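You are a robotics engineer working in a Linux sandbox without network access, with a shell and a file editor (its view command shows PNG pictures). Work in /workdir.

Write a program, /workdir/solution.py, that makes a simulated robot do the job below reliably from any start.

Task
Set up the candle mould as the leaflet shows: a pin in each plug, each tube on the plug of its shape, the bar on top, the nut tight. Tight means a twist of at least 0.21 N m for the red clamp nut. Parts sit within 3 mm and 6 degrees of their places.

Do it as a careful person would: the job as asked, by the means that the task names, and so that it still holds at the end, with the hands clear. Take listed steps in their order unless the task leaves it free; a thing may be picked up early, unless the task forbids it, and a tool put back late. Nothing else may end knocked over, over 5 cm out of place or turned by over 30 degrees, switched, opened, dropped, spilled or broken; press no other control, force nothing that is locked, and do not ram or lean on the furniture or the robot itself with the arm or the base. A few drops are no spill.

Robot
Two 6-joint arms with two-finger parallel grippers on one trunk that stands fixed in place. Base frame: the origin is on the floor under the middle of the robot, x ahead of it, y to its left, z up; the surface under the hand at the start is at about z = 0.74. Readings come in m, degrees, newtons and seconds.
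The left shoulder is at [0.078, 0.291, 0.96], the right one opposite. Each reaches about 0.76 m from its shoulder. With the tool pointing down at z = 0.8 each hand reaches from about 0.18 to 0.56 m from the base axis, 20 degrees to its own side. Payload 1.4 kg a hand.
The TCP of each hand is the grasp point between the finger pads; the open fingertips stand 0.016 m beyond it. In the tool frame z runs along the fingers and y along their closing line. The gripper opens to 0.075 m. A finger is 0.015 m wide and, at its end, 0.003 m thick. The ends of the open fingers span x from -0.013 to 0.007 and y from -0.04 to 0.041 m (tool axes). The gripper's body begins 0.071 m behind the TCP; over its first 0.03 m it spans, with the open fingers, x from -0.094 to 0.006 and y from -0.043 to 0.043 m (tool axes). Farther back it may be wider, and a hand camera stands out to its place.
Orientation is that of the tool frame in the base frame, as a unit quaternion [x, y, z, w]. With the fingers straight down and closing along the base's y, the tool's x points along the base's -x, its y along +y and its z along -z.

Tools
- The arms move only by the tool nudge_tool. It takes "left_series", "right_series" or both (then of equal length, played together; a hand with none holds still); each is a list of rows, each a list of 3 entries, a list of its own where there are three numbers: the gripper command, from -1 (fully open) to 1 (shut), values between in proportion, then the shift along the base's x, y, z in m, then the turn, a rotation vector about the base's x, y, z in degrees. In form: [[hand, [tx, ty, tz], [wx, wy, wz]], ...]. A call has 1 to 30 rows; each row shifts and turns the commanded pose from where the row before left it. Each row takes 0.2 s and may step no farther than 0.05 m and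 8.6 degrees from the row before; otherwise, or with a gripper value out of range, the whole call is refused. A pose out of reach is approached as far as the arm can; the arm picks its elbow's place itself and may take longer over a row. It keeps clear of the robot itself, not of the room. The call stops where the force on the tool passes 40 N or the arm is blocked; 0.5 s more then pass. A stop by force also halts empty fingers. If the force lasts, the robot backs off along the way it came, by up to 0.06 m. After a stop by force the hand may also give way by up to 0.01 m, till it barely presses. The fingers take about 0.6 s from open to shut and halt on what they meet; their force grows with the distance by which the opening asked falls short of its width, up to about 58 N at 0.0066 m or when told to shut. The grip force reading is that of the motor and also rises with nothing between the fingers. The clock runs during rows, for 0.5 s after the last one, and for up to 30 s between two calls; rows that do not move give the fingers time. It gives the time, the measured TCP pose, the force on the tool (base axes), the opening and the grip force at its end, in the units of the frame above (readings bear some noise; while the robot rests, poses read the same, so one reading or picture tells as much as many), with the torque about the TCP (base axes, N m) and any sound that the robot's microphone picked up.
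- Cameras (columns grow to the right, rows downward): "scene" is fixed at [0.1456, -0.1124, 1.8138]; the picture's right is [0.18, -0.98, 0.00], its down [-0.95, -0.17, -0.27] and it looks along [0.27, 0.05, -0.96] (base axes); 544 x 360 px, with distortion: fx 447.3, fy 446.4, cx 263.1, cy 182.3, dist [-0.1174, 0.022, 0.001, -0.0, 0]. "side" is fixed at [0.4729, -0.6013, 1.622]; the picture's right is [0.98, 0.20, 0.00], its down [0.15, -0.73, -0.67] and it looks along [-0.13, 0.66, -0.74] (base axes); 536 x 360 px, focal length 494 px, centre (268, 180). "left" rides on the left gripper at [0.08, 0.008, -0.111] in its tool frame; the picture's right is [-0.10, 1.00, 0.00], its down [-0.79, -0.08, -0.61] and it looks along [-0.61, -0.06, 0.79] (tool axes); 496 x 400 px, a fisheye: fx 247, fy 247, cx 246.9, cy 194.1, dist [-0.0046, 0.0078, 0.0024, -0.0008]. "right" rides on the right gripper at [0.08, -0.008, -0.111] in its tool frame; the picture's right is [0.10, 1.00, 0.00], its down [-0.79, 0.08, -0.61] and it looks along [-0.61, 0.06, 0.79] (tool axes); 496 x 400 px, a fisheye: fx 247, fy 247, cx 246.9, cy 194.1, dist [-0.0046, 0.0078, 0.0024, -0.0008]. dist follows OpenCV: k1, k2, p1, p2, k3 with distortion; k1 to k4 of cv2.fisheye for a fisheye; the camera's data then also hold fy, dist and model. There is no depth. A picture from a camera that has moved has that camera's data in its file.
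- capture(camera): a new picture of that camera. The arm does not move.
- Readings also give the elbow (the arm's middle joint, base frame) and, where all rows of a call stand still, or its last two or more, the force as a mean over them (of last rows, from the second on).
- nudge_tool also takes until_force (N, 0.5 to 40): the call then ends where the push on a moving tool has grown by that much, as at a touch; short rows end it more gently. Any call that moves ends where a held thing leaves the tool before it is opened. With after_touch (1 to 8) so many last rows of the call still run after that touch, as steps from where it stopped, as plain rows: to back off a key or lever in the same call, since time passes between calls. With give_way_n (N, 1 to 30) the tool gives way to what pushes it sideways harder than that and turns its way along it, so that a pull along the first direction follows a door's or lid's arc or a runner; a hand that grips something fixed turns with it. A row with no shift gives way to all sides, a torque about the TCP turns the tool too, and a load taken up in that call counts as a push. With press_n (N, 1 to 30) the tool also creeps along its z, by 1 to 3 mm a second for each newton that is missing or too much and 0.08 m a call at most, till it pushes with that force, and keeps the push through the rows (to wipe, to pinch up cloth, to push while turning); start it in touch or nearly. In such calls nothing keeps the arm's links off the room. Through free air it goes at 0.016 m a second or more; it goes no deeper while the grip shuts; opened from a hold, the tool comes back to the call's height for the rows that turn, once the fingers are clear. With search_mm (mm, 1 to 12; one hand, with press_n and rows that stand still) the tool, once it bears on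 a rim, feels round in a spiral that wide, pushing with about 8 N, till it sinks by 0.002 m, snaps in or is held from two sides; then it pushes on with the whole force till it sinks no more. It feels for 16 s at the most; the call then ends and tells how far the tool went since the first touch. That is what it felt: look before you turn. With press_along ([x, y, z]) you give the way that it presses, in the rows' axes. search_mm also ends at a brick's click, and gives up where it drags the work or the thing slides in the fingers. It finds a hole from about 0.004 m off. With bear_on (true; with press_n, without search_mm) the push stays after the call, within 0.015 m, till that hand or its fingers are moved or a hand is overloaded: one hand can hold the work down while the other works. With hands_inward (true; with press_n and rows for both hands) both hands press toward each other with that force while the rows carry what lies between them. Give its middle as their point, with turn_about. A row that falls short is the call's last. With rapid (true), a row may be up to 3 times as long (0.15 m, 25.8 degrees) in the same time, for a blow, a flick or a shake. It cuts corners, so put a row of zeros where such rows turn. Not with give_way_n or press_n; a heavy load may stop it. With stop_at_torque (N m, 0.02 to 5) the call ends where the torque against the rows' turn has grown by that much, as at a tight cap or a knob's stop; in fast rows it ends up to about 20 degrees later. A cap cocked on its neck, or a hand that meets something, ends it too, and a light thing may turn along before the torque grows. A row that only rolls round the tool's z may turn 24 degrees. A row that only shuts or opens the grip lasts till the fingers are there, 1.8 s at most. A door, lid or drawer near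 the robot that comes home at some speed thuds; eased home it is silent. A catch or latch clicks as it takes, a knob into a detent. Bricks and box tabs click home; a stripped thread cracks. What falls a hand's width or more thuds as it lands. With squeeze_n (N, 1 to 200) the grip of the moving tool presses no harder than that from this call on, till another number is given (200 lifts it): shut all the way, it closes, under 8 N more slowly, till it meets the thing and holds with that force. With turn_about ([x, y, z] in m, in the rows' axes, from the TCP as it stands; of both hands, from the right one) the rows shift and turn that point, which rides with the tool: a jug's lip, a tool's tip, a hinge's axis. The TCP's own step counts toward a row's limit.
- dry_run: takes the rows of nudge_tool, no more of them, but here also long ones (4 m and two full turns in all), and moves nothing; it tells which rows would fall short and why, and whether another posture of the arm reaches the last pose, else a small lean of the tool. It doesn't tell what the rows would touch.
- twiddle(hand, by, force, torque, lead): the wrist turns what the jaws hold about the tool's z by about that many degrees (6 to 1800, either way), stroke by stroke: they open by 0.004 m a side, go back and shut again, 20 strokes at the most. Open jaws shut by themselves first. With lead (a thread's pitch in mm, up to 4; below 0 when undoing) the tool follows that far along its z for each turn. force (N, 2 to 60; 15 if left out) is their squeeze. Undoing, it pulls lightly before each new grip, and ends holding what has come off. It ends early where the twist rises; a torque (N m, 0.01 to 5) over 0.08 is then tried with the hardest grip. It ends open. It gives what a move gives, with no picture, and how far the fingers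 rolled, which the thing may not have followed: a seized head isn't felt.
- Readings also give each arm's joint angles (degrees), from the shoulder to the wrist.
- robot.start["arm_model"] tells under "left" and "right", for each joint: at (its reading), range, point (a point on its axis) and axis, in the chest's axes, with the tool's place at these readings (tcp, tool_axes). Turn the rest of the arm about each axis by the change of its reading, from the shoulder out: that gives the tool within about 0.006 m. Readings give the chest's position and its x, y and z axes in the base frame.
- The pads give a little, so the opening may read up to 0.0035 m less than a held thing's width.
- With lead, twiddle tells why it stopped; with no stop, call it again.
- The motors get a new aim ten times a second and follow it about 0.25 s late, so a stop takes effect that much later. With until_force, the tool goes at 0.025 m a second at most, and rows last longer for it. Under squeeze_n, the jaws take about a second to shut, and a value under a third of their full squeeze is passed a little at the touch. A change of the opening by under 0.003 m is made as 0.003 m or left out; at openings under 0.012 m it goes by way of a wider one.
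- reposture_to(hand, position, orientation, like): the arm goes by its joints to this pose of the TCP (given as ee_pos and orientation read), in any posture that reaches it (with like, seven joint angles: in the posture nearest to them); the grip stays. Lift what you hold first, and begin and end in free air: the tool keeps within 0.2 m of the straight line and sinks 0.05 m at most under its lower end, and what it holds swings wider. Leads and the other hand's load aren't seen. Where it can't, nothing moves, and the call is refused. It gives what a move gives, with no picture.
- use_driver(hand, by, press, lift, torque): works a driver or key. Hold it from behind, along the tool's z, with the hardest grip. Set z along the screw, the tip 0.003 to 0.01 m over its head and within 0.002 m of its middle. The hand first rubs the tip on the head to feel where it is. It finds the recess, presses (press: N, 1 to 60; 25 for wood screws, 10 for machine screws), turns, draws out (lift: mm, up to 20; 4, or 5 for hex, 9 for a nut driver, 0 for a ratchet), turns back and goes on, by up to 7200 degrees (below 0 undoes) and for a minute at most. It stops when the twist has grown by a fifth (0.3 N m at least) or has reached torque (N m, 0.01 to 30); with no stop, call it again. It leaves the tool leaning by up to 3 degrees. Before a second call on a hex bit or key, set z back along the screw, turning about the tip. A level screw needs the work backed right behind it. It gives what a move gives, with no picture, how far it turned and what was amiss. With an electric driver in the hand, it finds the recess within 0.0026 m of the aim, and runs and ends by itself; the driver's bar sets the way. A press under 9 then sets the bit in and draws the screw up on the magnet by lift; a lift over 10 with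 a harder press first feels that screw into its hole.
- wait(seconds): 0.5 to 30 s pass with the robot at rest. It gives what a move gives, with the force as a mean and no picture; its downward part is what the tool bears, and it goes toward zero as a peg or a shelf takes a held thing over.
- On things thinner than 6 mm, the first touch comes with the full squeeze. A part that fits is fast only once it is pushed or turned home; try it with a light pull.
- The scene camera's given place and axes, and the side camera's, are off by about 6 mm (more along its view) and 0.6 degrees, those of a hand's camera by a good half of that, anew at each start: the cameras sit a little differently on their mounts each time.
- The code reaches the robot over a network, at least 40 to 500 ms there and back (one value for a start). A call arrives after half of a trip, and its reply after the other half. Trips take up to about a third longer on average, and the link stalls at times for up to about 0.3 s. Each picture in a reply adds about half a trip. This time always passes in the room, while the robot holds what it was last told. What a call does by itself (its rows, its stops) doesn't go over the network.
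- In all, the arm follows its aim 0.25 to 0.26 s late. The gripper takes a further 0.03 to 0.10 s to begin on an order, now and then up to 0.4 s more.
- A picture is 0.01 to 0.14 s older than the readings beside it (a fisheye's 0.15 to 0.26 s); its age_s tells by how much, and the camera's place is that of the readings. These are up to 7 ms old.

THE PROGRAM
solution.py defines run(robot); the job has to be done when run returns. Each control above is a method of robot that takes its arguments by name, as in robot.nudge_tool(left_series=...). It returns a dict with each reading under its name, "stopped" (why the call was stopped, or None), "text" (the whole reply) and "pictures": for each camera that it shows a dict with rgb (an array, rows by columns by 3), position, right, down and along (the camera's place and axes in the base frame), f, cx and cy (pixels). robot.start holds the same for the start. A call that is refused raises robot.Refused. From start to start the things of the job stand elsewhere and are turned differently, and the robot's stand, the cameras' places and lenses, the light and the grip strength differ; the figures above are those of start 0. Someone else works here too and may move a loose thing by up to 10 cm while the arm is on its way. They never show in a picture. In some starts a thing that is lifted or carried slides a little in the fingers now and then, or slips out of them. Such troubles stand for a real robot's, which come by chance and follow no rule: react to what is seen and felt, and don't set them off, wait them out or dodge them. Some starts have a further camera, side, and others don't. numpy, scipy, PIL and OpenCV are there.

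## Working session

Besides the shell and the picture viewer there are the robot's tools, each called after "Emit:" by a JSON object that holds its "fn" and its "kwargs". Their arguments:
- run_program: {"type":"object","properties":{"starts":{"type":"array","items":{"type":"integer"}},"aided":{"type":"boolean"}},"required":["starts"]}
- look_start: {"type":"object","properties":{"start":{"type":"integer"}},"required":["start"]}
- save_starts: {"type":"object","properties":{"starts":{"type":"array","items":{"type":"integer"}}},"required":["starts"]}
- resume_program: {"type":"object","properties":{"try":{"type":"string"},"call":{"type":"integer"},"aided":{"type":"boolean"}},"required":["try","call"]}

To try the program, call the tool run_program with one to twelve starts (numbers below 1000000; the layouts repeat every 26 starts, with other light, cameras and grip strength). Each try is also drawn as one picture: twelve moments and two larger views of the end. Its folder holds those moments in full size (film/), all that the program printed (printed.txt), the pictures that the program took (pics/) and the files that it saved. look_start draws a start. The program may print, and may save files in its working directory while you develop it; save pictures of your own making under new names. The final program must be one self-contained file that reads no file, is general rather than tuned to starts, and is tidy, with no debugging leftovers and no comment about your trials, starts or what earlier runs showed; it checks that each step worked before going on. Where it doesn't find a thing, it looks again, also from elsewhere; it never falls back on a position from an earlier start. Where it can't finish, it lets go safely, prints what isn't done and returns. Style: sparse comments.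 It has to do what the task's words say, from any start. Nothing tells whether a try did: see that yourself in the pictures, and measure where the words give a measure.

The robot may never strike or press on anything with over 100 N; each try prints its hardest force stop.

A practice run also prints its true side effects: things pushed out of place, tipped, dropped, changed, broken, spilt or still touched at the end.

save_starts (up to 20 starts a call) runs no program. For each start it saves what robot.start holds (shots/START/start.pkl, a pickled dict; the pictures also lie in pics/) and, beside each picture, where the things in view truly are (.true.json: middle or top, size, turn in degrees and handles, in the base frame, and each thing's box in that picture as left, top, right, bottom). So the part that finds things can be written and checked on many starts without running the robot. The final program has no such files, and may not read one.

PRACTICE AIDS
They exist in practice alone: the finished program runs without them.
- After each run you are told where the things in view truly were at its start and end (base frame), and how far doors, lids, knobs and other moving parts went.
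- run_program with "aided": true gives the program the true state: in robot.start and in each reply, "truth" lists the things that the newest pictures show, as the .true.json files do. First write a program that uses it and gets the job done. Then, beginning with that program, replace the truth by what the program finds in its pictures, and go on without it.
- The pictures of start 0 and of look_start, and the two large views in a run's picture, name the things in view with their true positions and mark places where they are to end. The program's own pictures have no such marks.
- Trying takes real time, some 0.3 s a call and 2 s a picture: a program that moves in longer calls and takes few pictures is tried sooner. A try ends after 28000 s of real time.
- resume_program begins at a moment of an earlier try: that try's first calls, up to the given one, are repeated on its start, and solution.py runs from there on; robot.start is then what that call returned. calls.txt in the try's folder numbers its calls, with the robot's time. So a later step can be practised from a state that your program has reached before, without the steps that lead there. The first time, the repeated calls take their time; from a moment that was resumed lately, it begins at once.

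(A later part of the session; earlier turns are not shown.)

View /tmp/m0.png

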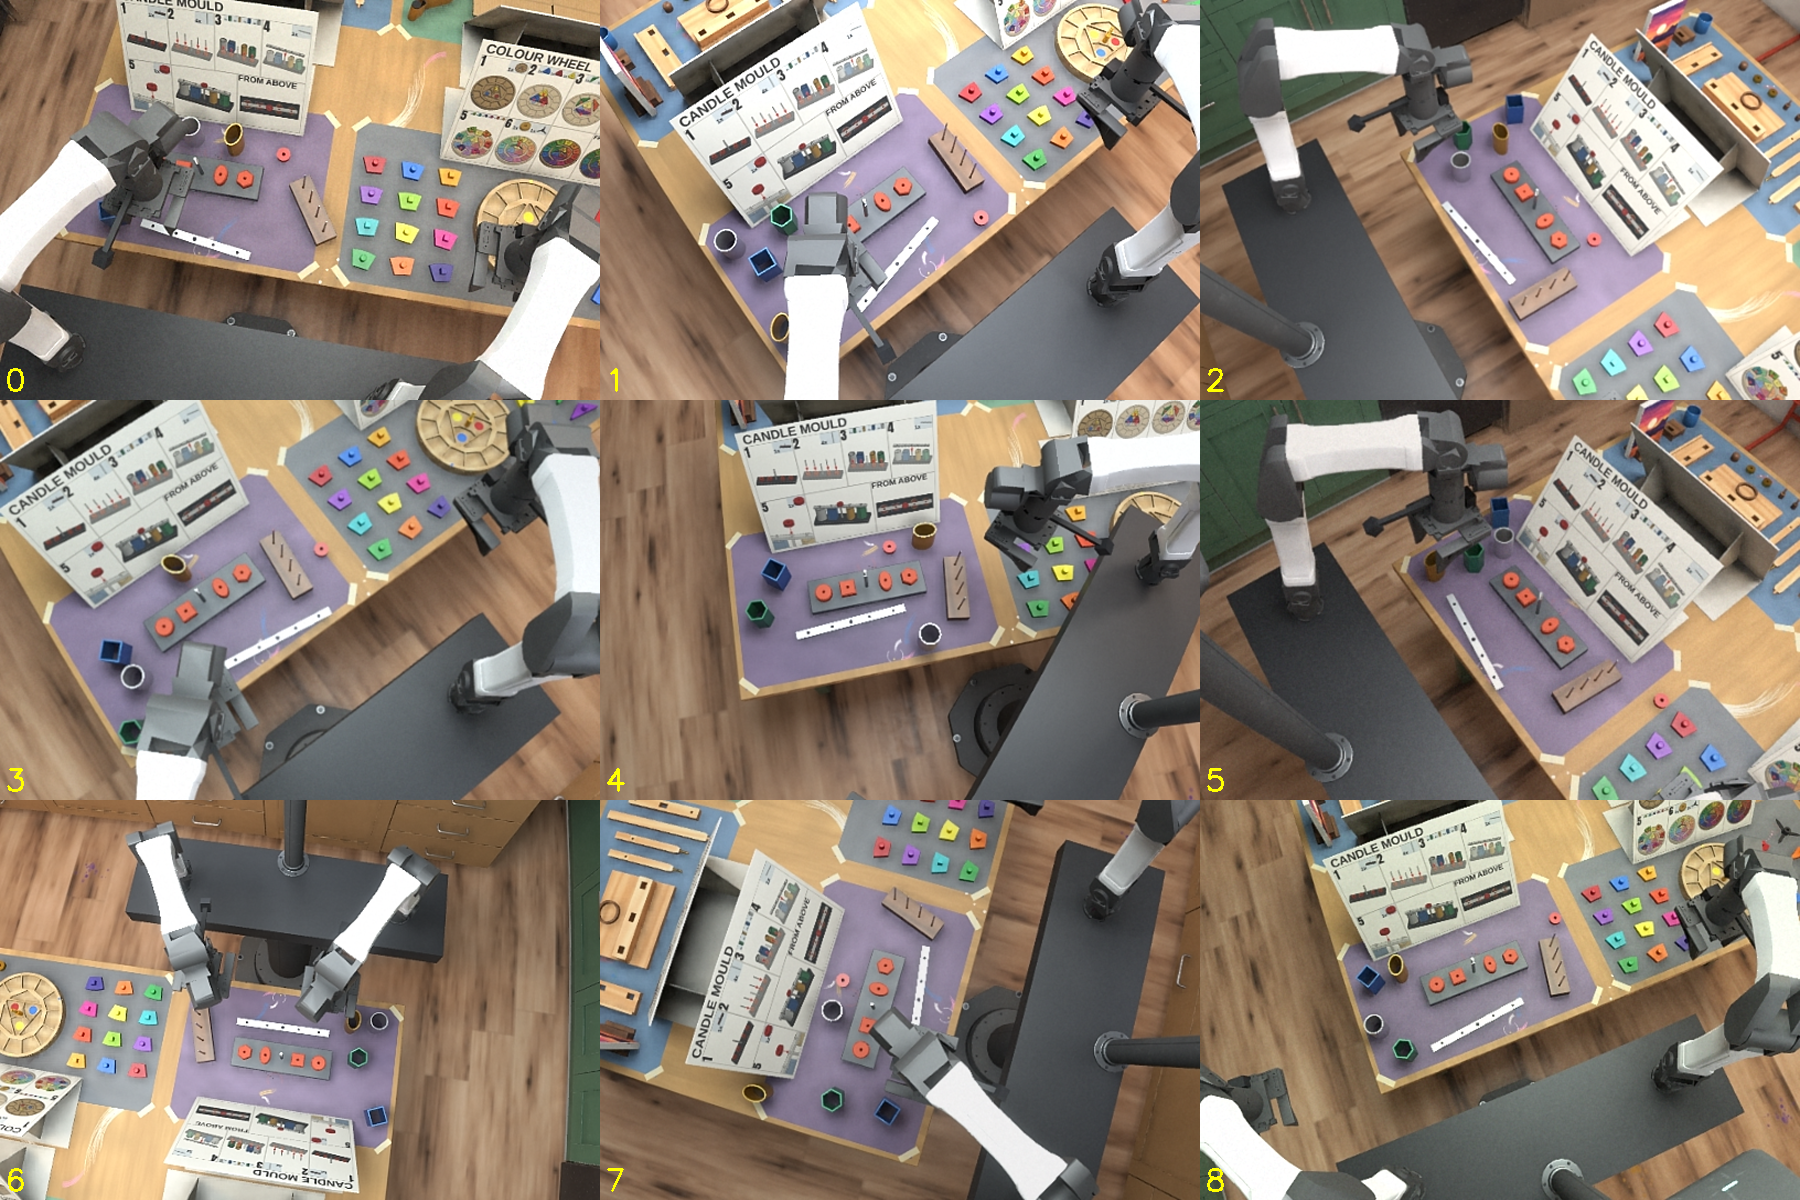

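View /tmp/m1.png

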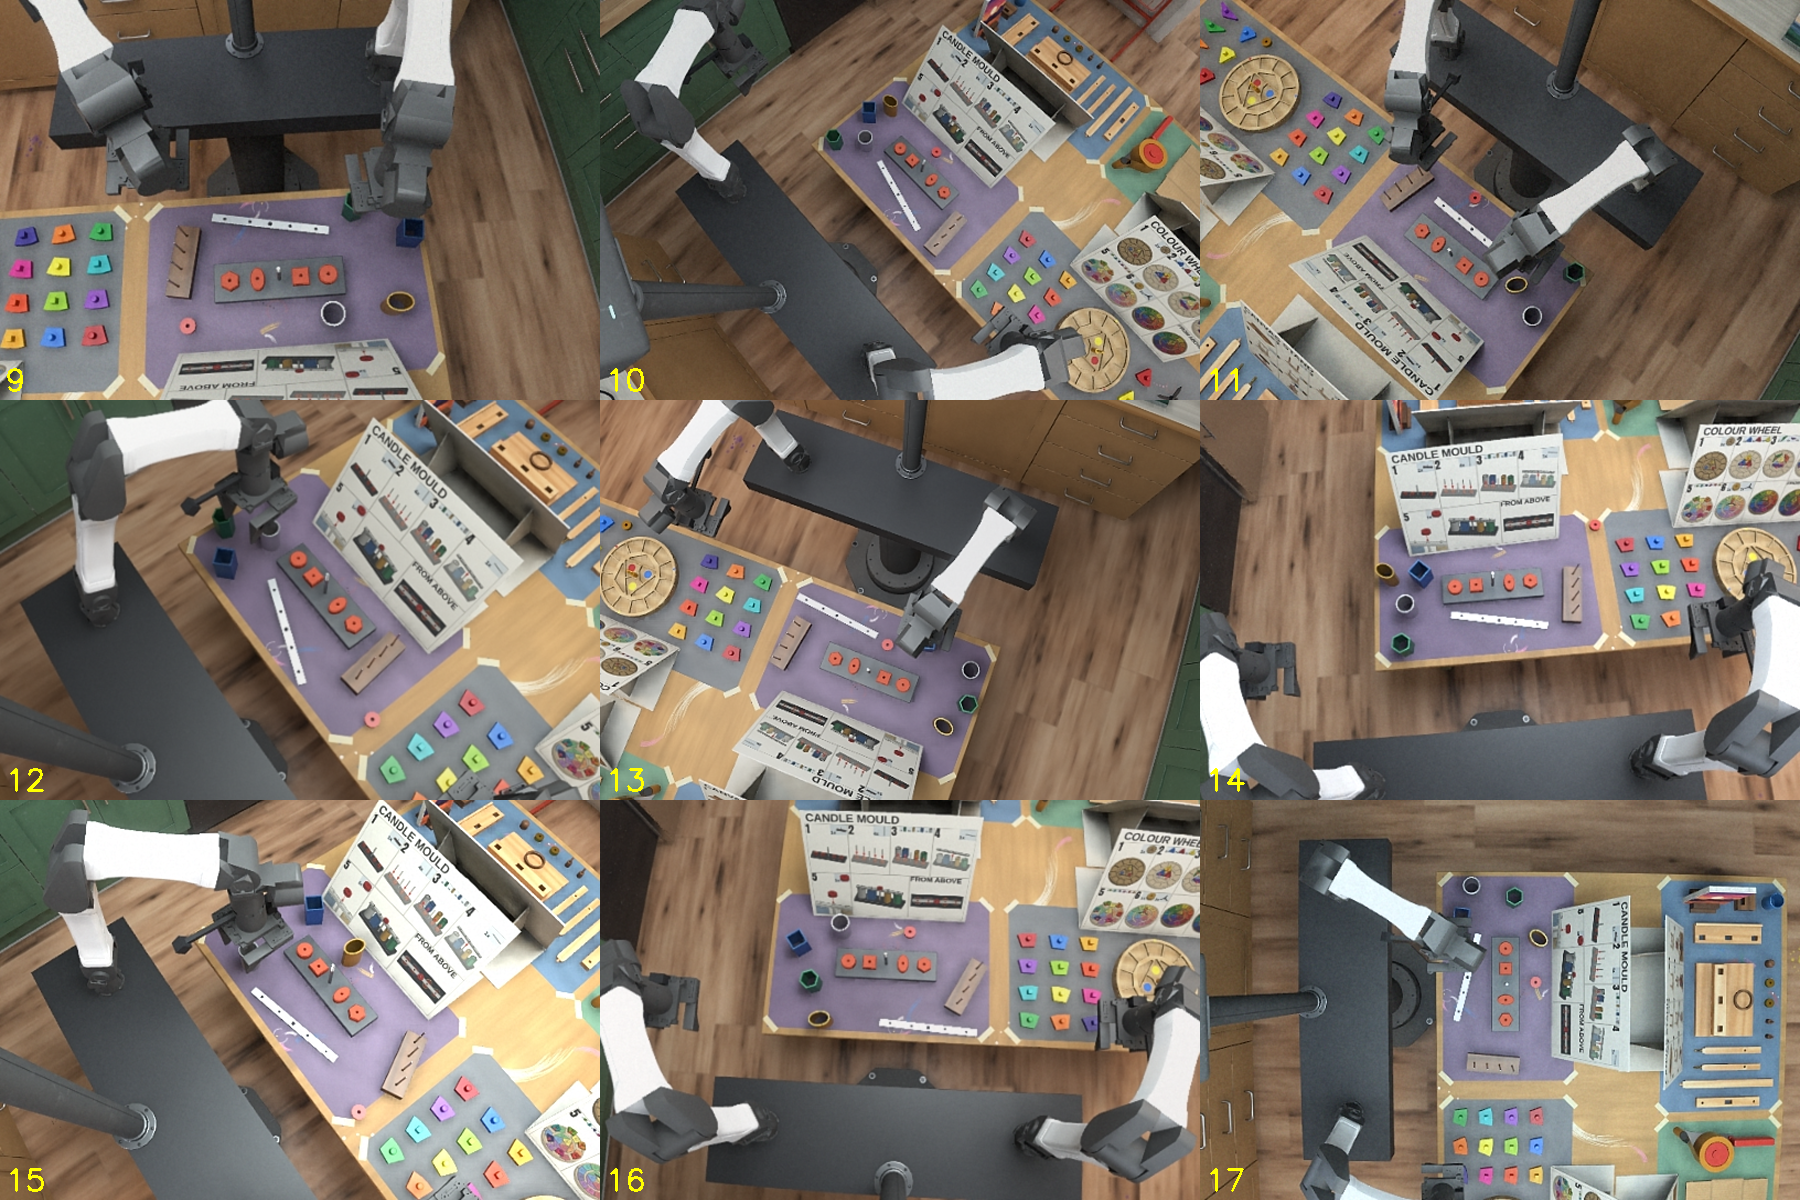

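View /tmp/m2.png

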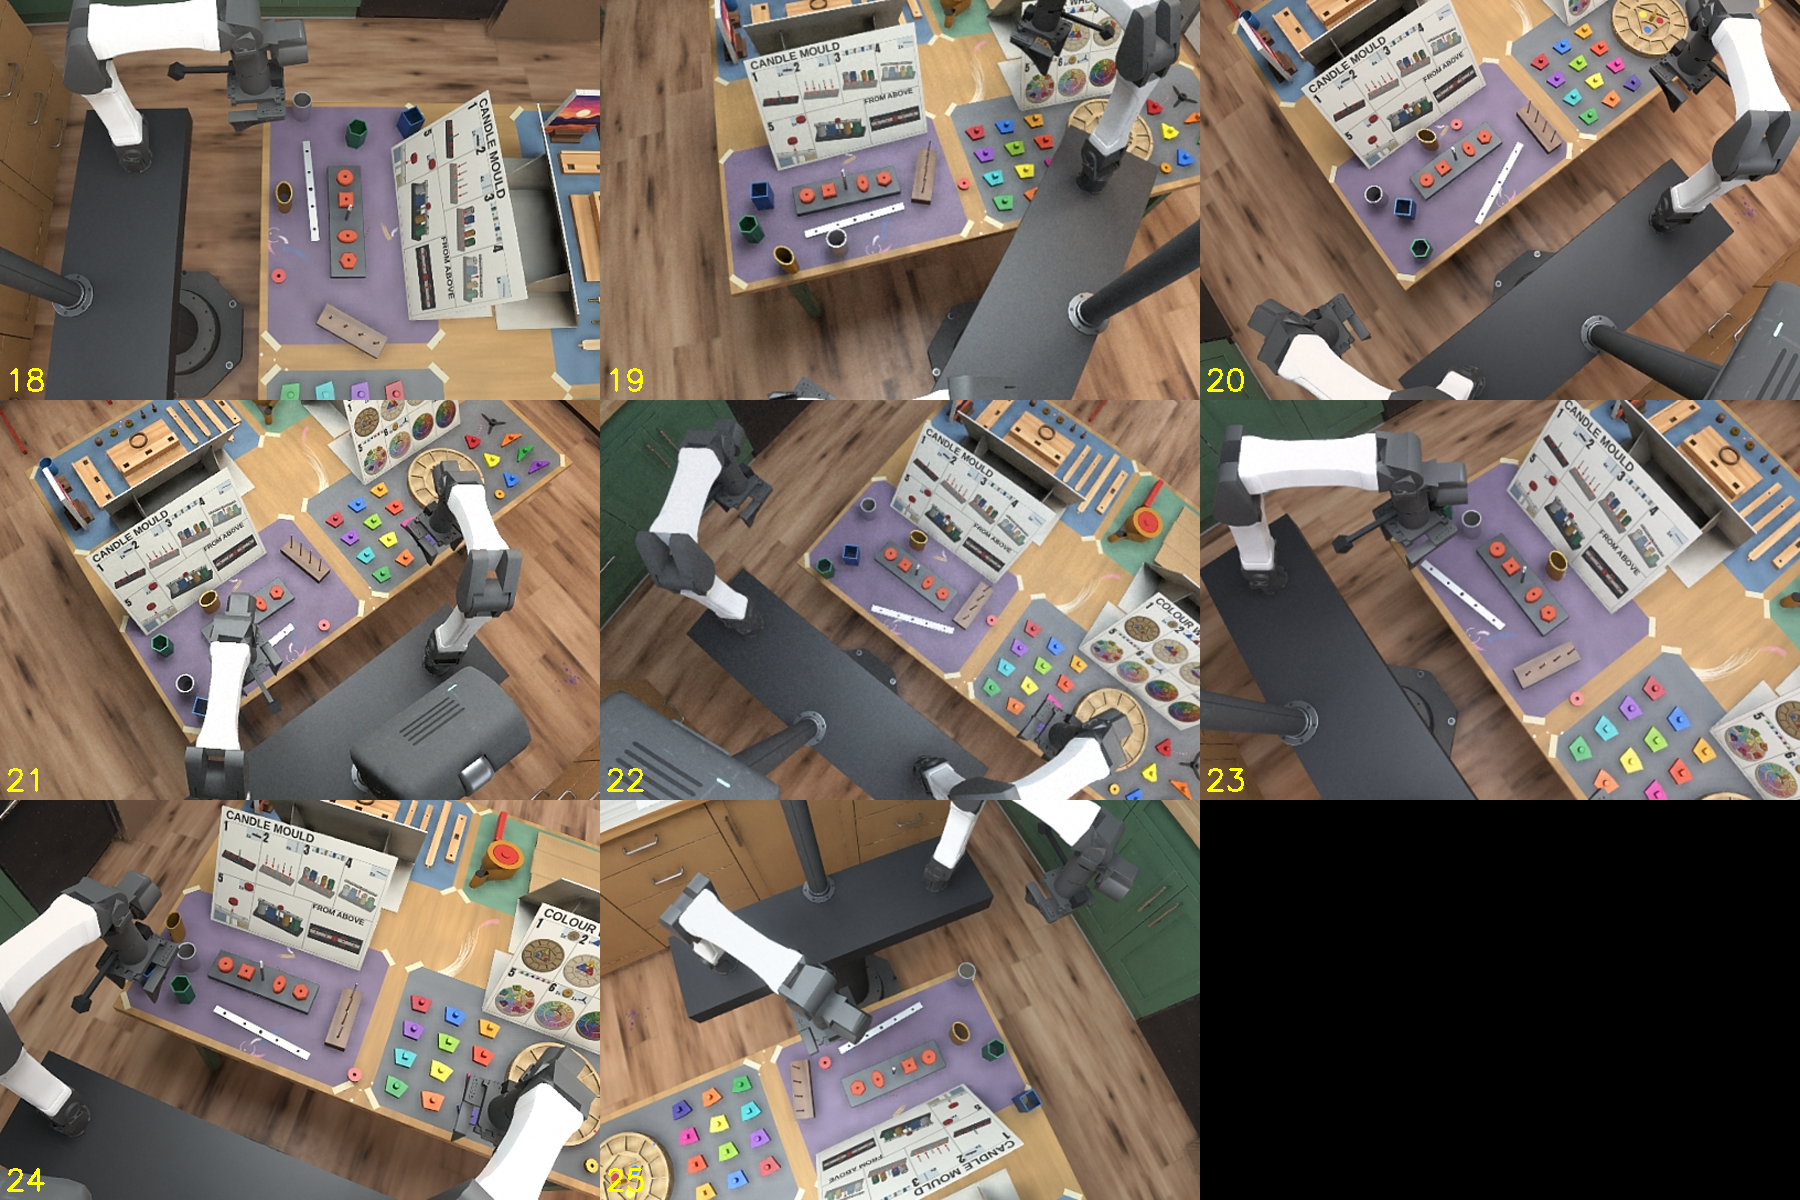

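Emit:
{"fn": "look_start", "kwargs": {"start": 4}}

```text
time: 0.0
left_ee_pos: [0.261, 0.4637, 0.9622]
left_orientation: [-0.003, 1.0, 0.003, -0.003]
left_ft_force: [0.9, -0.1, 0.1]
left_wrist_torque: [0.0, -0.01, 0.0]
left_finger_gap: 0.075
left_grip_force: 0.1
left_joint angles: [-33.4, 5.1, 0.0, 103.4, 71.6, 90.5, -33.2]
left_elbow: [0.0962, 0.3239, 1.2229]
right_ee_pos: [0.3063, -0.1324, 0.9643]
right_orientation: [-0.003, 1.0, -0.002, 0.003]
right_ft_force: [0.1, -0.2, 0.4]
right_wrist_torque: [0.0, -0.01, 0.0]
right_finger_gap: 0.075
right_grip_force: 0.1
right_joint angles: [30.2, 13.8, 0.0, 92.7, 73.5, 90.3, 29.8]
right_elbow: [0.132, -0.2582, 1.2159]
chest position: [0.0002, 0.0001, 0.96]
chest axes: [[1.0, 0.0, 0.0], [0.0, 1.0, 0.0], [0.0, 0.0, 1.0]]
pictures: runs/003_start4/pics/000_scene.png, runs/003_start4/pics/000_right.png, runs/003_start4/pics/000_left.png, runs/003_start4/pics/000_side.png
```

View /workdir/runs/003_start4/pics/000_scene.png

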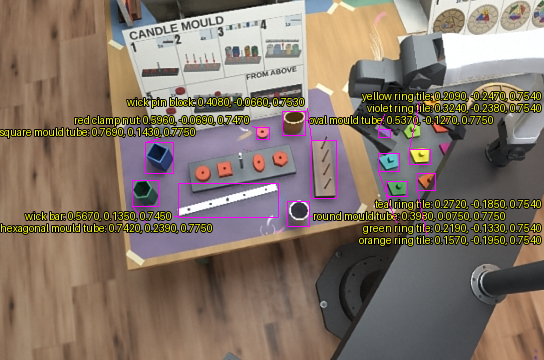

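```bash
cd /workdir; cat > solution.py <<'E'
import numpy as np, pickle, json
from scipy.spatial.transform import Rotation as Rot
def run(robot):
    s=robot.start
    print(s.get('truth'))
    print([m for m in dir(robot) if not m.startswith('_')])
    cur=np.array(s['left_ee_pos'])
    def go(p,rv=(0,0,0),g=-1):
        nonlocal cur
        d=np.array(p)-cur
        n=max(1,int(np.ceil(np.linalg.norm(d)/0.03)),int(np.ceil(np.linalg.norm(rv)/8)))
        r=robot.nudge_tool(left_series=[[g,list(d/n),list(np.array(rv)/n)]]*n)
        cur=np.array(p)
        print('CMD',p,rv); print(r['text']); print(list(r.keys()), list(r['pictures'].keys()))
        return r
    go([0.45,0.145,0.95])
    r=robot.capture(camera='left'); print(r['text']); print(r.get('truth'))
    go([0.48,0.145,0.89])
    r=robot.capture(camera='left')
    go([0.48,0.21,0.84])
    r=robot.capture(camera='left')
    go([0.48,0.21,0.80])
    r=robot.capture(camera='left')
    go([0.48,0.21,0.90])
    go([0.48,0.07,0.90])
    go([0.48,0.07,0.80])
    r=robot.capture(camera='left')
    go([0.48,0.07,0.90])
    go([0.34,0.132,0.90])
    r=robot.capture(camera='left')
    go([0.34,0.132,0.79])
    r=robot.capture(camera='left')
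    go([0.34,0.132,0.95])
    r=robot.dry_run(left_series=[[-1,[0.1,-0.28,-0.1],[0,0,0]],[-1,[0.1,0,0],[0,0,0]],[-1,[0.1,0,0],[0,0,0]],[-1,[0.1,0,0],[0,0,0]]]); print(r)
    go([0.50,0.145,0.99])
    r=robot.capture(camera='left')
E
```

```text
(no output)
```

Emit:
{"fn": "run_program", "kwargs": {"starts": [0], "aided": true}}

```text
start 0: the program ran to its end; ended at 26 s after 21 calls; force stops 0; side effects: none; picture: runs/004_start0/film.png
truly, at the start (base frame, m): wick pin middle [0.395, -0.145, 0.793], turned -57.0 degrees; wick pin middle [0.425, -0.126, 0.793], turned -57.0 degrees; wick pin middle [0.455, -0.106, 0.793], turned -57.0 degrees; wick pin middle [0.485, -0.087, 0.793], turned -57.0 degrees; round mould tube middle [0.568, 0.186, 0.775], turned 140.0 degrees; square mould tube middle [0.353, 0.316, 0.775], turned 22.0 degrees; oval mould tube middle [0.565, 0.085, 0.775], turned -101.0 degrees; hexagonal mould tube middle [0.517, 0.406, 0.775], turned 115.0 degrees; wick bar middle [0.331, 0.132, 0.745], turned 83.0 degrees; red clamp nut middle [0.558, -0.028, 0.747], turned -121.0 degrees; indigo ring tile middle [0.349, -0.415, 0.754], turned -82.0 degrees; orange ring tile middle [0.349, -0.327, 0.754], turned -82.0 degrees; magenta ring tile middle [0.423, -0.415, 0.754], turned -98.0 degrees; candle mould base middle [0.48, 0.145, 0.796], turned -90.0 degrees; yellow ring tile middle [0.423, -0.327, 0.754], turned -98.0 degrees; green ring tile middle [0.349, -0.239, 0.754], turned -98.0 degrees
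truly, at the end (base frame, m): wick pin middle [0.395, -0.145, 0.793], turned -57.0 degrees; wick pin middle [0.425, -0.126, 0.793], turned -57.0 degrees; wick pin middle [0.455, -0.106, 0.793], turned -57.0 degrees; wick pin middle [0.485, -0.087, 0.793], turned -57.0 degrees; round mould tube middle [0.568, 0.186, 0.775], turned 140.0 degrees; square mould tube middle [0.353, 0.316, 0.775], turned 22.0 degrees; oval mould tube middle [0.565, 0.085, 0.775], turned -101.0 degrees; hexagonal mould tube middle [0.517, 0.406, 0.775], turned 115.0 degrees; wick bar middle [0.331, 0.132, 0.745], turned 83.0 degrees; red clamp nut middle [0.558, -0.028, 0.747], turned -121.0 degrees; candle mould base middle [0.481, 0.154, 0.796], turned -90.0 degrees; indigo ring tile middle [0.349, -0.415, 0.754], turned -82.0 degrees; orange ring tile middle [0.349, -0.327, 0.754], turned -82.0 degrees; magenta ring tile middle [0.423, -0.415, 0.754], turned -98.0 degrees; leaflet middle [0.711, 0.145, 0.873], turned -90.0 degrees; yellow ring tile middle [0.423, -0.327, 0.754], turned -98.0 degrees
 'red clamp nut', 'centre': [0.558, -0.028, 0.747], 'size': [0.032, 0.032, 0.015], 'yaw': -121.0, 'tilt': 0, 'foot_top_z': [0.74, 0.755]}, {'name': 'candle mould base', 'centre': [0.481, 0.154, 0.796], 'size': [0.27, 0.08, 0.112], 'yaw': -90.0, 'tilt': 0, 'foot_top_z': [0.74, 0.852]}, {'name': 'indigo ring tile', 'centre': [0.349, -0.415, 0.754], 'size': [0.054, 0.038, 0.028], 'yaw': -82.0, 'tilt': 0, 'foot_top_z': [0.74, 0.768]}, {'name': 'orange ring tile', 'centre': [0.349, -0.327, 0.754], 'size': [0.054, 0.038, 0.028], 'yaw': -82.0, 'tilt': 0, 'foot_top_z': [0.74, 0.768]}, {'name': 'magenta ring tile', 'centre': [0.423, -0.415, 0.754], 'size': [0.054, 0.038, 0.028], 'yaw': -98.0, 'tilt':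 0, 'foot_top_z': [0.74, 0.768]}, {'name': 'yellow ring tile', 'centre': [0.423, -0.327, 0.754], 'size': [0.054, 0.038, 0.028], 'yaw': -98.0, 'tilt': 0, 'foot_top_z': [0.74, 0.768]}, {'name': 'green ring tile', 'centre': [0.349, -0.239, 0.754], 'size': [0.054, 0.038, 0.028], 'yaw': -98.0, 'tilt': 0, 'foot_top_z': [0.74, 0.768]}], 'pictures': {}}
CMD [0.5, 0.145, 0.99] (0, 0, 0)
time: 25.4
left_ee_pos: [0.4473, 0.1754, 0.9758]
left_orientation: [0.001, 1.0, -0.007, 0.027]
left_ft_force: [-8.6, 2.0, -4.1]
left_wrist_torque: [0.0, -0.21, 0.04]
left_finger_gap: 0.075
left_grip_force: 0.1
left_joint angles: [16.1, 40.0, 0.0, 51.0, 85.9, 90.1, 16.1]
left_elbow: [0.242, 0.2471, 1.162]
left hand out of reach, approached as far as the arm can: row 4 (row 4: joint 4 at its end (1 is at the shoulder); short by 0.006 m and 0.0 degrees)
right_ee_pos: [0.281, -0.4391, 1.0057]
right_orientation: [0.002, 1.0, -0.003, 0.005]
right_ft_force: [-0.6, 0.3, 0.4]
right_wrist_torque: [0.01, 0.01, -0.01]
right_finger_gap: 0.075
right_grip_force: 0.0
right_joint angles: [-27.7, 5.6, 0.0, 92.8, 81.0, 90.1, -27.5]
right_elbow: [0.1, -0.3209, 1.2231]
left joints allow a turn about the tool's z of: [140.0, -100.0]
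chest position: [0.0001, 0.0, 0.9599]
chest axes: [[1.0, 0.0, 0.0], [0.0, 1.0, 0.0], [0.0, 0.0, 1.0]]
['stopped', 'text', 'time', 'left_ee_pos', 'left_orientation', 'left_ft_force', 'left_wrist_torque', 'left_finger_gap', 'left_grip_force', 'left_joint angles', 'left_elbow', 'left hand out of reach, approached as far as the arm can', 'right_ee_pos', 'right_orientation', 'right_ft_force', 'right_wrist_torque', 'right_finger_gap', 'right_grip_force', 'right_joint angles', 'right_elbow', "left joints allow a turn about the tool's z of", 'chest position', 'chest axes', 'truth', 'pictures'] []
```

```bash
cd /workdir/runs/004_start0; ls . pics; cat calls.txt | head -30; grep -v "^\[{" printed.txt | grep -E "CMD|left_ee|left_ori|left_ft|left_joint|reach|stopped:|^\['[a-z_]*', 'd|time" | grep -v "^\['stopped" | cut -c1-700
```

```text
.:
calls.txt
film
film.png
pics
printed.txt
solution.py

pics:
000_left.json
000_left.png
000_right.json
000_right.png
000_scene.json
000_scene.png
000_side.json
000_side.png
002_left.json
002_left.png
004_left.json
004_left.png
007_left.json
007_left.png
009_left.json
009_left.png
014_left.json
014_left.png
018_left.json
018_left.png
020_left.json
020_left.png
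025_left.json
025_left.png
1 2.0 s nudge_tool
2 2.4 s capture
3 4.1 s nudge_tool
4 4.5 s capture
5 6.2 s nudge_tool
6 6.6 s capture
7 8.1 s nudge_tool
8 8.5 s capture
9 10.4 s nudge_tool
10 12.2 s nudge_tool
11 13.8 s nudge_tool
12 14.3 s capture
13 16.2 s nudge_tool
14 18.3 s nudge_tool
15 18.7 s capture
16 20.7 s nudge_tool
17 21.1 s capture
18 23.4 s nudge_tool
19 23.8 s dry_run
20 25.4 s nudge_tool
21 25.8 s capture
CMD [0.45, 0.145, 0.95] (0, 0, 0)
time: 2.0
left_ee_pos: [0.4529, 0.142, 0.9514]
left_orientation: [0.0, 1.0, -0.01, 0.016]
left_ft_force: [-8.6, 2.7, -3.0]
left_joint angles: [19.7, 45.6, 0.0, 47.1, 85.2, 89.6, 19.8]
CMD [0.48, 0.145, 0.89] (0, 0, 0)
time: 4.1
left_ee_pos: [0.4752, 0.1434, 0.8953]
left_orientation: [0.0, 1.0, -0.003, 0.0]
left_ft_force: [-6.7, 1.0, -0.6]
left_joint angles: [18.7, 53.9, 0.0, 45.3, 80.7, 89.6, 18.7]
CMD [0.48, 0.21, 0.84] (0, 0, 0)
time: 6.2
left_ee_pos: [0.4777, 0.1809, 0.8464]
left_orientation: [0.008, 0.999, -0.043, 0.001]
left_ft_force: [7.4, -7.0, 3.5]
left_joint angles: [12.9, 50.3, 0.0, 63.1, 65.4, 85.3, 12.1]
CMD [0.48, 0.21, 0.8] (0, 0, 0)
time: 8.1
left_ee_pos: [0.4814, 0.1797, 0.8232]
left_orientation: [0.009, 0.998, -0.057, 0.013]
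left_ft_force: [-0.6, -5.8, 4.4]
left_joint angles: [12.5, 50.8, 0.0, 67.5, 58.9, 84.0, 11.7]
CMD [0.48, 0.21, 0.9] (0, 0, 0)
time: 10.4
left_ee_pos: [0.4793, 0.2085, 0.888]
left_orientation: [-0.005, 1.0, -0.011, -0.009]
left_ft_force: [-2.1, 0.0, -2.4]
left_joint angles: [10.6, 50.3, 0.0, 53.7, 76.7, 88.5, 11.1]
CMD [0.48, 0.07, 0.9] (0, 0, 0)
time: 12.2
left_ee_pos: [0.4969, 0.1, 0.8973]
left_orientation: [0.005, 0.999, -0.026, 0.042]
left_ft_force: [-4.9, 2.0, -2.9]
left_joint angles: [22.3, 60.5, 0.0, 31.9, 82.0, 89.1, 21.9]
left hand out of reach, approached as far as the arm can: row 4 (row 4: joint 4 at its end (1 is at the shoulder); short by 0.01 m and 0.0 degrees)
CMD [0.48, 0.07, 0.8] (0, 0, 0)
time: 13.8
left_ee_pos: [0.4835, 0.1063, 0.8642]
left_orientation: [0.004, 0.999, -0.011, 0.037]
left_ft_force: [2.7, -2.3, 21.9]
left_joint angles: [22.7, 54.7, 0.0, 50.3, 70.6, 90.4, 22.2]
CMD [0.48, 0.07, 0.9] (0, 0, 0)
time: 16.2
left_ee_pos: [0.4781, 0.108, 0.8969]
left_orientation: [0.004, 1.0, -0.003, 0.016]
left_ft_force: [-8.9, 3.4, -2.1]
left_joint angles: [22.7, 58.0, 0.0, 37.0, 83.2, 90.3, 22.2]
CMD [0.34, 0.132, 0.9] (0, 0, 0)
time: 18.3
left_ee_pos: [0.3375, 0.1684, 0.8948]
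left_orientation: [0.003, 1.0, 0.002, 0.001]
left_ft_force: [4.6, -3.0, 0.5]
left_joint angles: [22.4, 19.1, 0.0, 101.8, 59.1, 90.2, 22.1]
CMD [0.34, 0.132, 0.79] (0, 0, 0)
time: 20.7
left_ee_pos: [0.3423, 0.1679, 0.7921]
left_orientation: [0.001, 1.0, -0.004, 0.015]
left_ft_force: [0.3, 0.1, 1.6]
left_joint angles: [22.2, 28.9, 0.0, 113.5, 35.8, 90.2, 22.1]
CMD [0.34, 0.132, 0.95] (0, 0, 0)
time: 23.4
left_ee_pos: [0.3363, 0.1709, 0.9415]
left_orientation: [0.001, 1.0, 0.002, 0.001]
left_ft_force: [-1.2, -0.1, -2.2]
left_joint angles: [22.1, 16.5, 0.0, 94.4, 69.1, 90.2, 22.0]
{'stopped': None, 'text': 'left hand would fall short: row 1, 2, 3, 4 (row 1: joint 4 at its end (1 is at the shoulder); short by 0.086 m and 0.0 degrees; no clear posture reaches the last pose from here)', 'left hand would fall short': 'row 1, 2, 3, 4 (row 1: joint 4 at its end (1 is at the shoulder); short by 0.086 m and 0.0 degrees; no clear posture reaches the last pose from here)', 'truth': [{'name': 'wick pin', 'centre': [0.395, -0.145, 0.793], 'size': [0.004, 0.004, 0.09], 'yaw': -57.0, 'tilt': 2, 'foot_top_z': [0.748, 0.838]}, {'name': 'wick pin', 'centre': [0.425, -0.126, 0.793], 'size': [0.004, 0.004, 0.09], 'yaw': -57.0, 'tilt': 2, 'foot_top_z': [0.748, 0.838]}, {'name': 'wick pin
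CMD [0.5, 0.145, 0.99] (0, 0, 0)
time: 25.4
left_ee_pos: [0.4473, 0.1754, 0.9758]
left_orientation: [0.001, 1.0, -0.007, 0.027]
left_ft_force: [-8.6, 2.0, -4.1]
left_joint angles: [16.1, 40.0, 0.0, 51.0, 85.9, 90.1, 16.1]
left hand out of reach, approached as far as the arm can: row 4 (row 4: joint 4 at its end (1 is at the shoulder); short by 0.006 m and 0.0 degrees)
```

View /workdir/runs/004_start0/film.png

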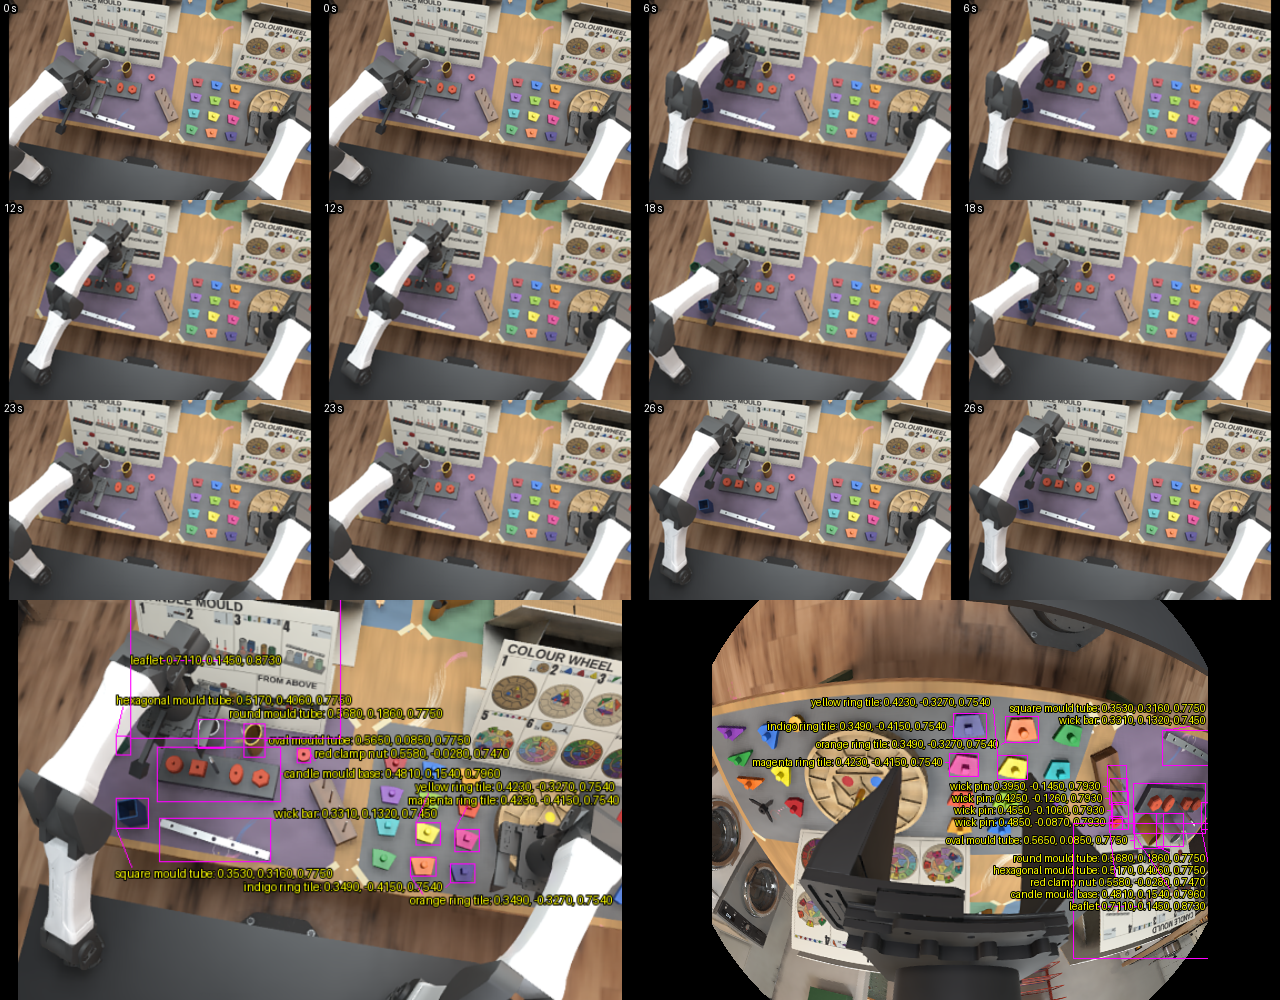

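```bash
cd /workdir/runs/004_start0/pics; python3 -c "
import cv2, numpy as np
ims=[cv2.resize(cv2.imread(n+'_left.png'),None,fx=2,fy=2,interpolation=cv2.INTER_CUBIC) for n in ['004','009','014','020']]
cv2.imwrite('/tmp/a.png',np.vstack([np.hstack(ims[:2]),np.hstack(ims[2:])]))
"
```

```text
(no output)
```

View /tmp/a.png

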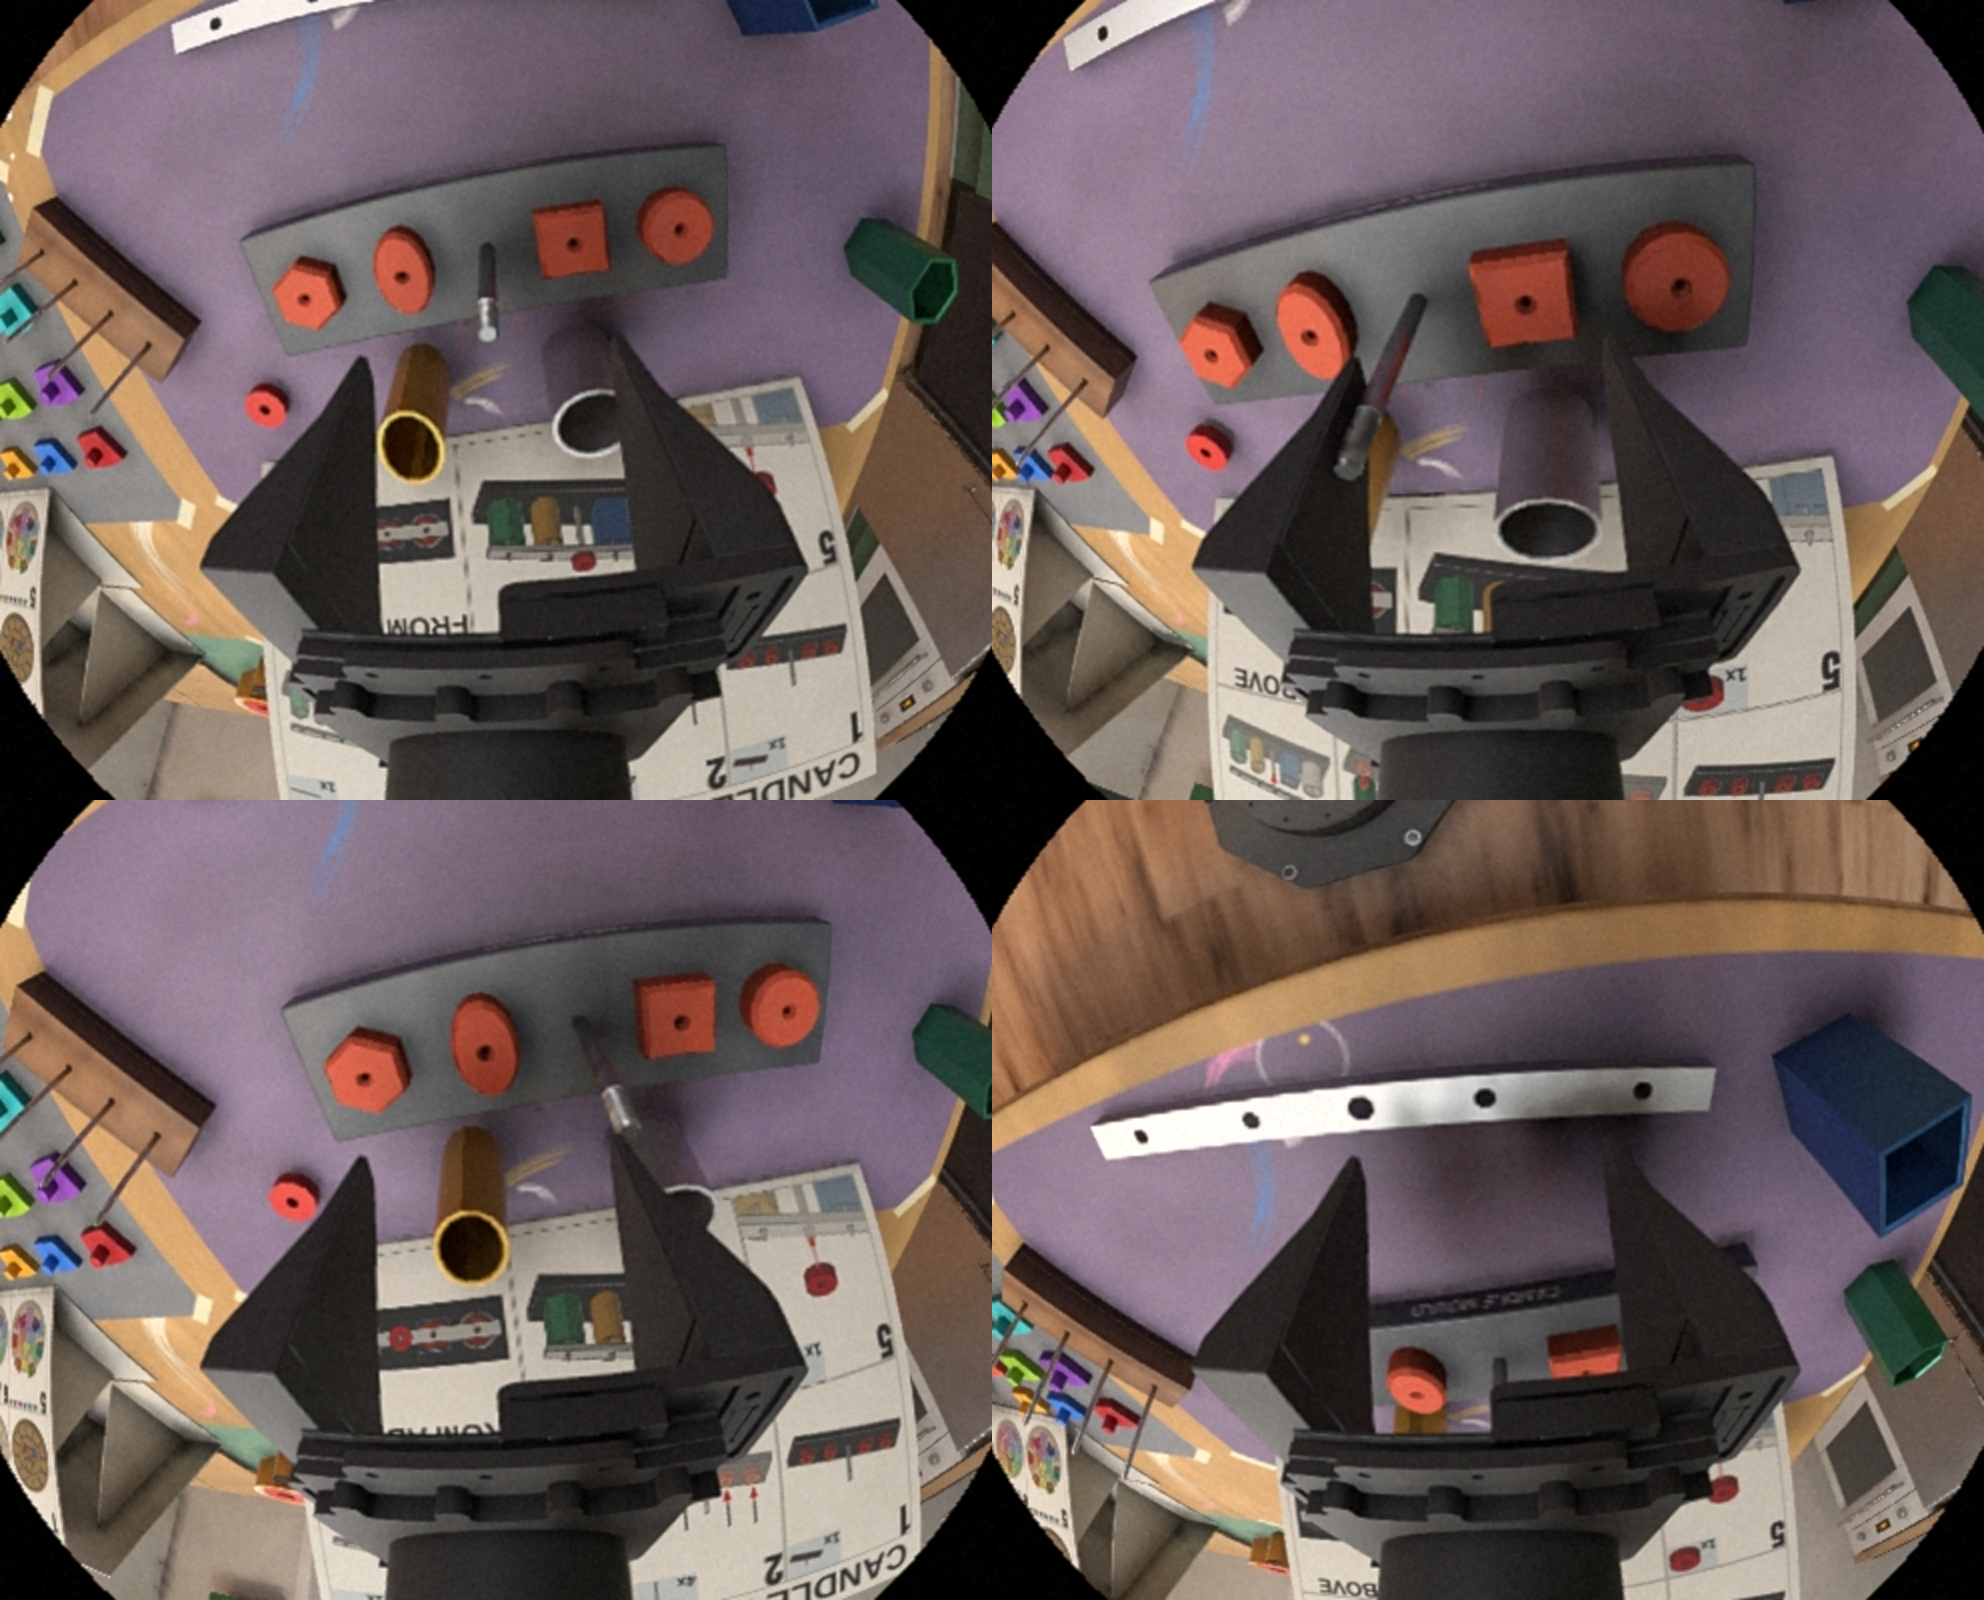

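```bash
mkdir -p /workdir/dev; cd /workdir
cat > solution.py <<'E'
import numpy as np, pickle, json
from scipy.spatial.transform import Rotation as Rot
def run(robot):
    log=[]
    def mv(rows,**k):
        r=robot.nudge_tool(left_series=rows,**k)
        log.append((rows,k,{a:b for a,b in r.items() if a not in('pictures','truth')}))
        return r
    s=robot.start
    log.append(([],{},{a:b for a,b in s.items() if a not in('pictures','truth')}))
    d=np.array([0.43,0.15,0.92])-np.array(s['left_ee_pos'])
    mv([[-1,list(d/6),[0,0,0]]]*6)
    mv([[-1,[0,0,0],[0,0,0]]]*5)
    mv([[-1,[0,0,0],[0,0,0]]]*10)
    for ax in range(3):
        for sg,n in((1,8),(-1,16),(1,8)):
            for i in range(n):
                v=[0,0,0]; v[ax]=sg*0.002
                mv([[-1,v,[0,0,0]]])
    for ax in range(3):
        for sg,n in((1,6),(-1,12),(1,6)):
            for i in range(n):
                v=[0,0,0]; v[ax]=sg*0.7
                mv([[-1,[0,0,0],v]])
    rng=np.random.default_rng(0)
    cur=np.zeros(6)
    for i in range(60):
        t=rng.uniform(-1,1,6)*[.03,.03,.02,6,6,10]
        R=Rot.from_rotvec(t[3:],degrees=True)*Rot.from_rotvec(cur[3:],degrees=True).inv()
        n=4
        mv([[-1,list((t-cur)[:3]/n),list(R.as_rotvec(degrees=True)/n)]]*n+[[-1,[0,0,0],[0,0,0]]]*2)
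        cur=t
    pickle.dump(log,open('log.pkl','wb'))
E
```

```text
(no output)
```

Emit:
{"fn": "run_program", "kwargs": {"starts": [0]}}

```text
start 0: the program ran to its end; ended at 322 s after 231 calls; force stops 0; side effects: none; picture: runs/005_start0/film.png
truly, at the start (base frame, m): wick pin middle [0.395, -0.145, 0.793], turned -57.0 degrees; wick pin middle [0.425, -0.126, 0.793], turned -57.0 degrees; wick pin middle [0.455, -0.106, 0.793], turned -57.0 degrees; wick pin middle [0.485, -0.087, 0.793], turned -57.0 degrees; round mould tube middle [0.568, 0.186, 0.775], turned 140.0 degrees; square mould tube middle [0.353, 0.316, 0.775], turned 22.0 degrees; oval mould tube middle [0.565, 0.085, 0.775], turned -101.0 degrees; hexagonal mould tube middle [0.517, 0.406, 0.775], turned 115.0 degrees; wick bar middle [0.331, 0.132, 0.745], turned 83.0 degrees; red clamp nut middle [0.558, -0.028, 0.747], turned -121.0 degrees; indigo ring tile middle [0.349, -0.415, 0.754], turned -82.0 degrees; orange ring tile middle [0.349, -0.327, 0.754], turned -82.0 degrees; magenta ring tile middle [0.423, -0.415, 0.754], turned -98.0 degrees; candle mould base middle [0.48, 0.145, 0.796], turned -90.0 degrees; yellow ring tile middle [0.423, -0.327, 0.754], turned -98.0 degrees; green ring tile middle [0.349, -0.239, 0.754], turned -98.0 degrees
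truly, at the end (base frame, m): wick pin middle [0.395, -0.145, 0.793], turned -57.0 degrees; wick pin middle [0.425, -0.126, 0.793], turned -57.0 degrees; wick pin middle [0.455, -0.106, 0.793], turned -57.0 degrees; wick pin middle [0.485, -0.087, 0.793], turned -57.0 degrees; round mould tube middle [0.568, 0.186, 0.775], turned 140.0 degrees; square mould tube middle [0.353, 0.316, 0.775], turned 22.0 degrees; oval mould tube middle [0.565, 0.085, 0.775], turned -101.0 degrees; hexagonal mould tube middle [0.517, 0.406, 0.775], turned 115.0 degrees; wick bar middle [0.331, 0.132, 0.745], turned 83.0 degrees; red clamp nut middle [0.558, -0.028, 0.747], turned -121.0 degrees; candle mould base middle [0.48, 0.145, 0.796], turned -90.0 degrees; indigo ring tile middle [0.349, -0.415, 0.754], turned -82.0 degrees; orange ring tile middle [0.349, -0.327, 0.754], turned -82.0 degrees; magenta ring tile middle [0.423, -0.415, 0.754], turned -98.0 degrees; yellow ring tile middle [0.423, -0.327, 0.754], turned -98.0 degrees; wick pin block middle [0.438, -0.115, 0.753], turned -57.0 degrees
```

```bash
cd /workdir; ls runs/*
```

```text
runs/003_start4:
pics

runs/004_start0:
calls.txt
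film
film.png
pics
printed.txt
solution.py

runs/005_start0:
calls.txt
film
film.png
log.pkl
pics
printed.txt
solution.py
```

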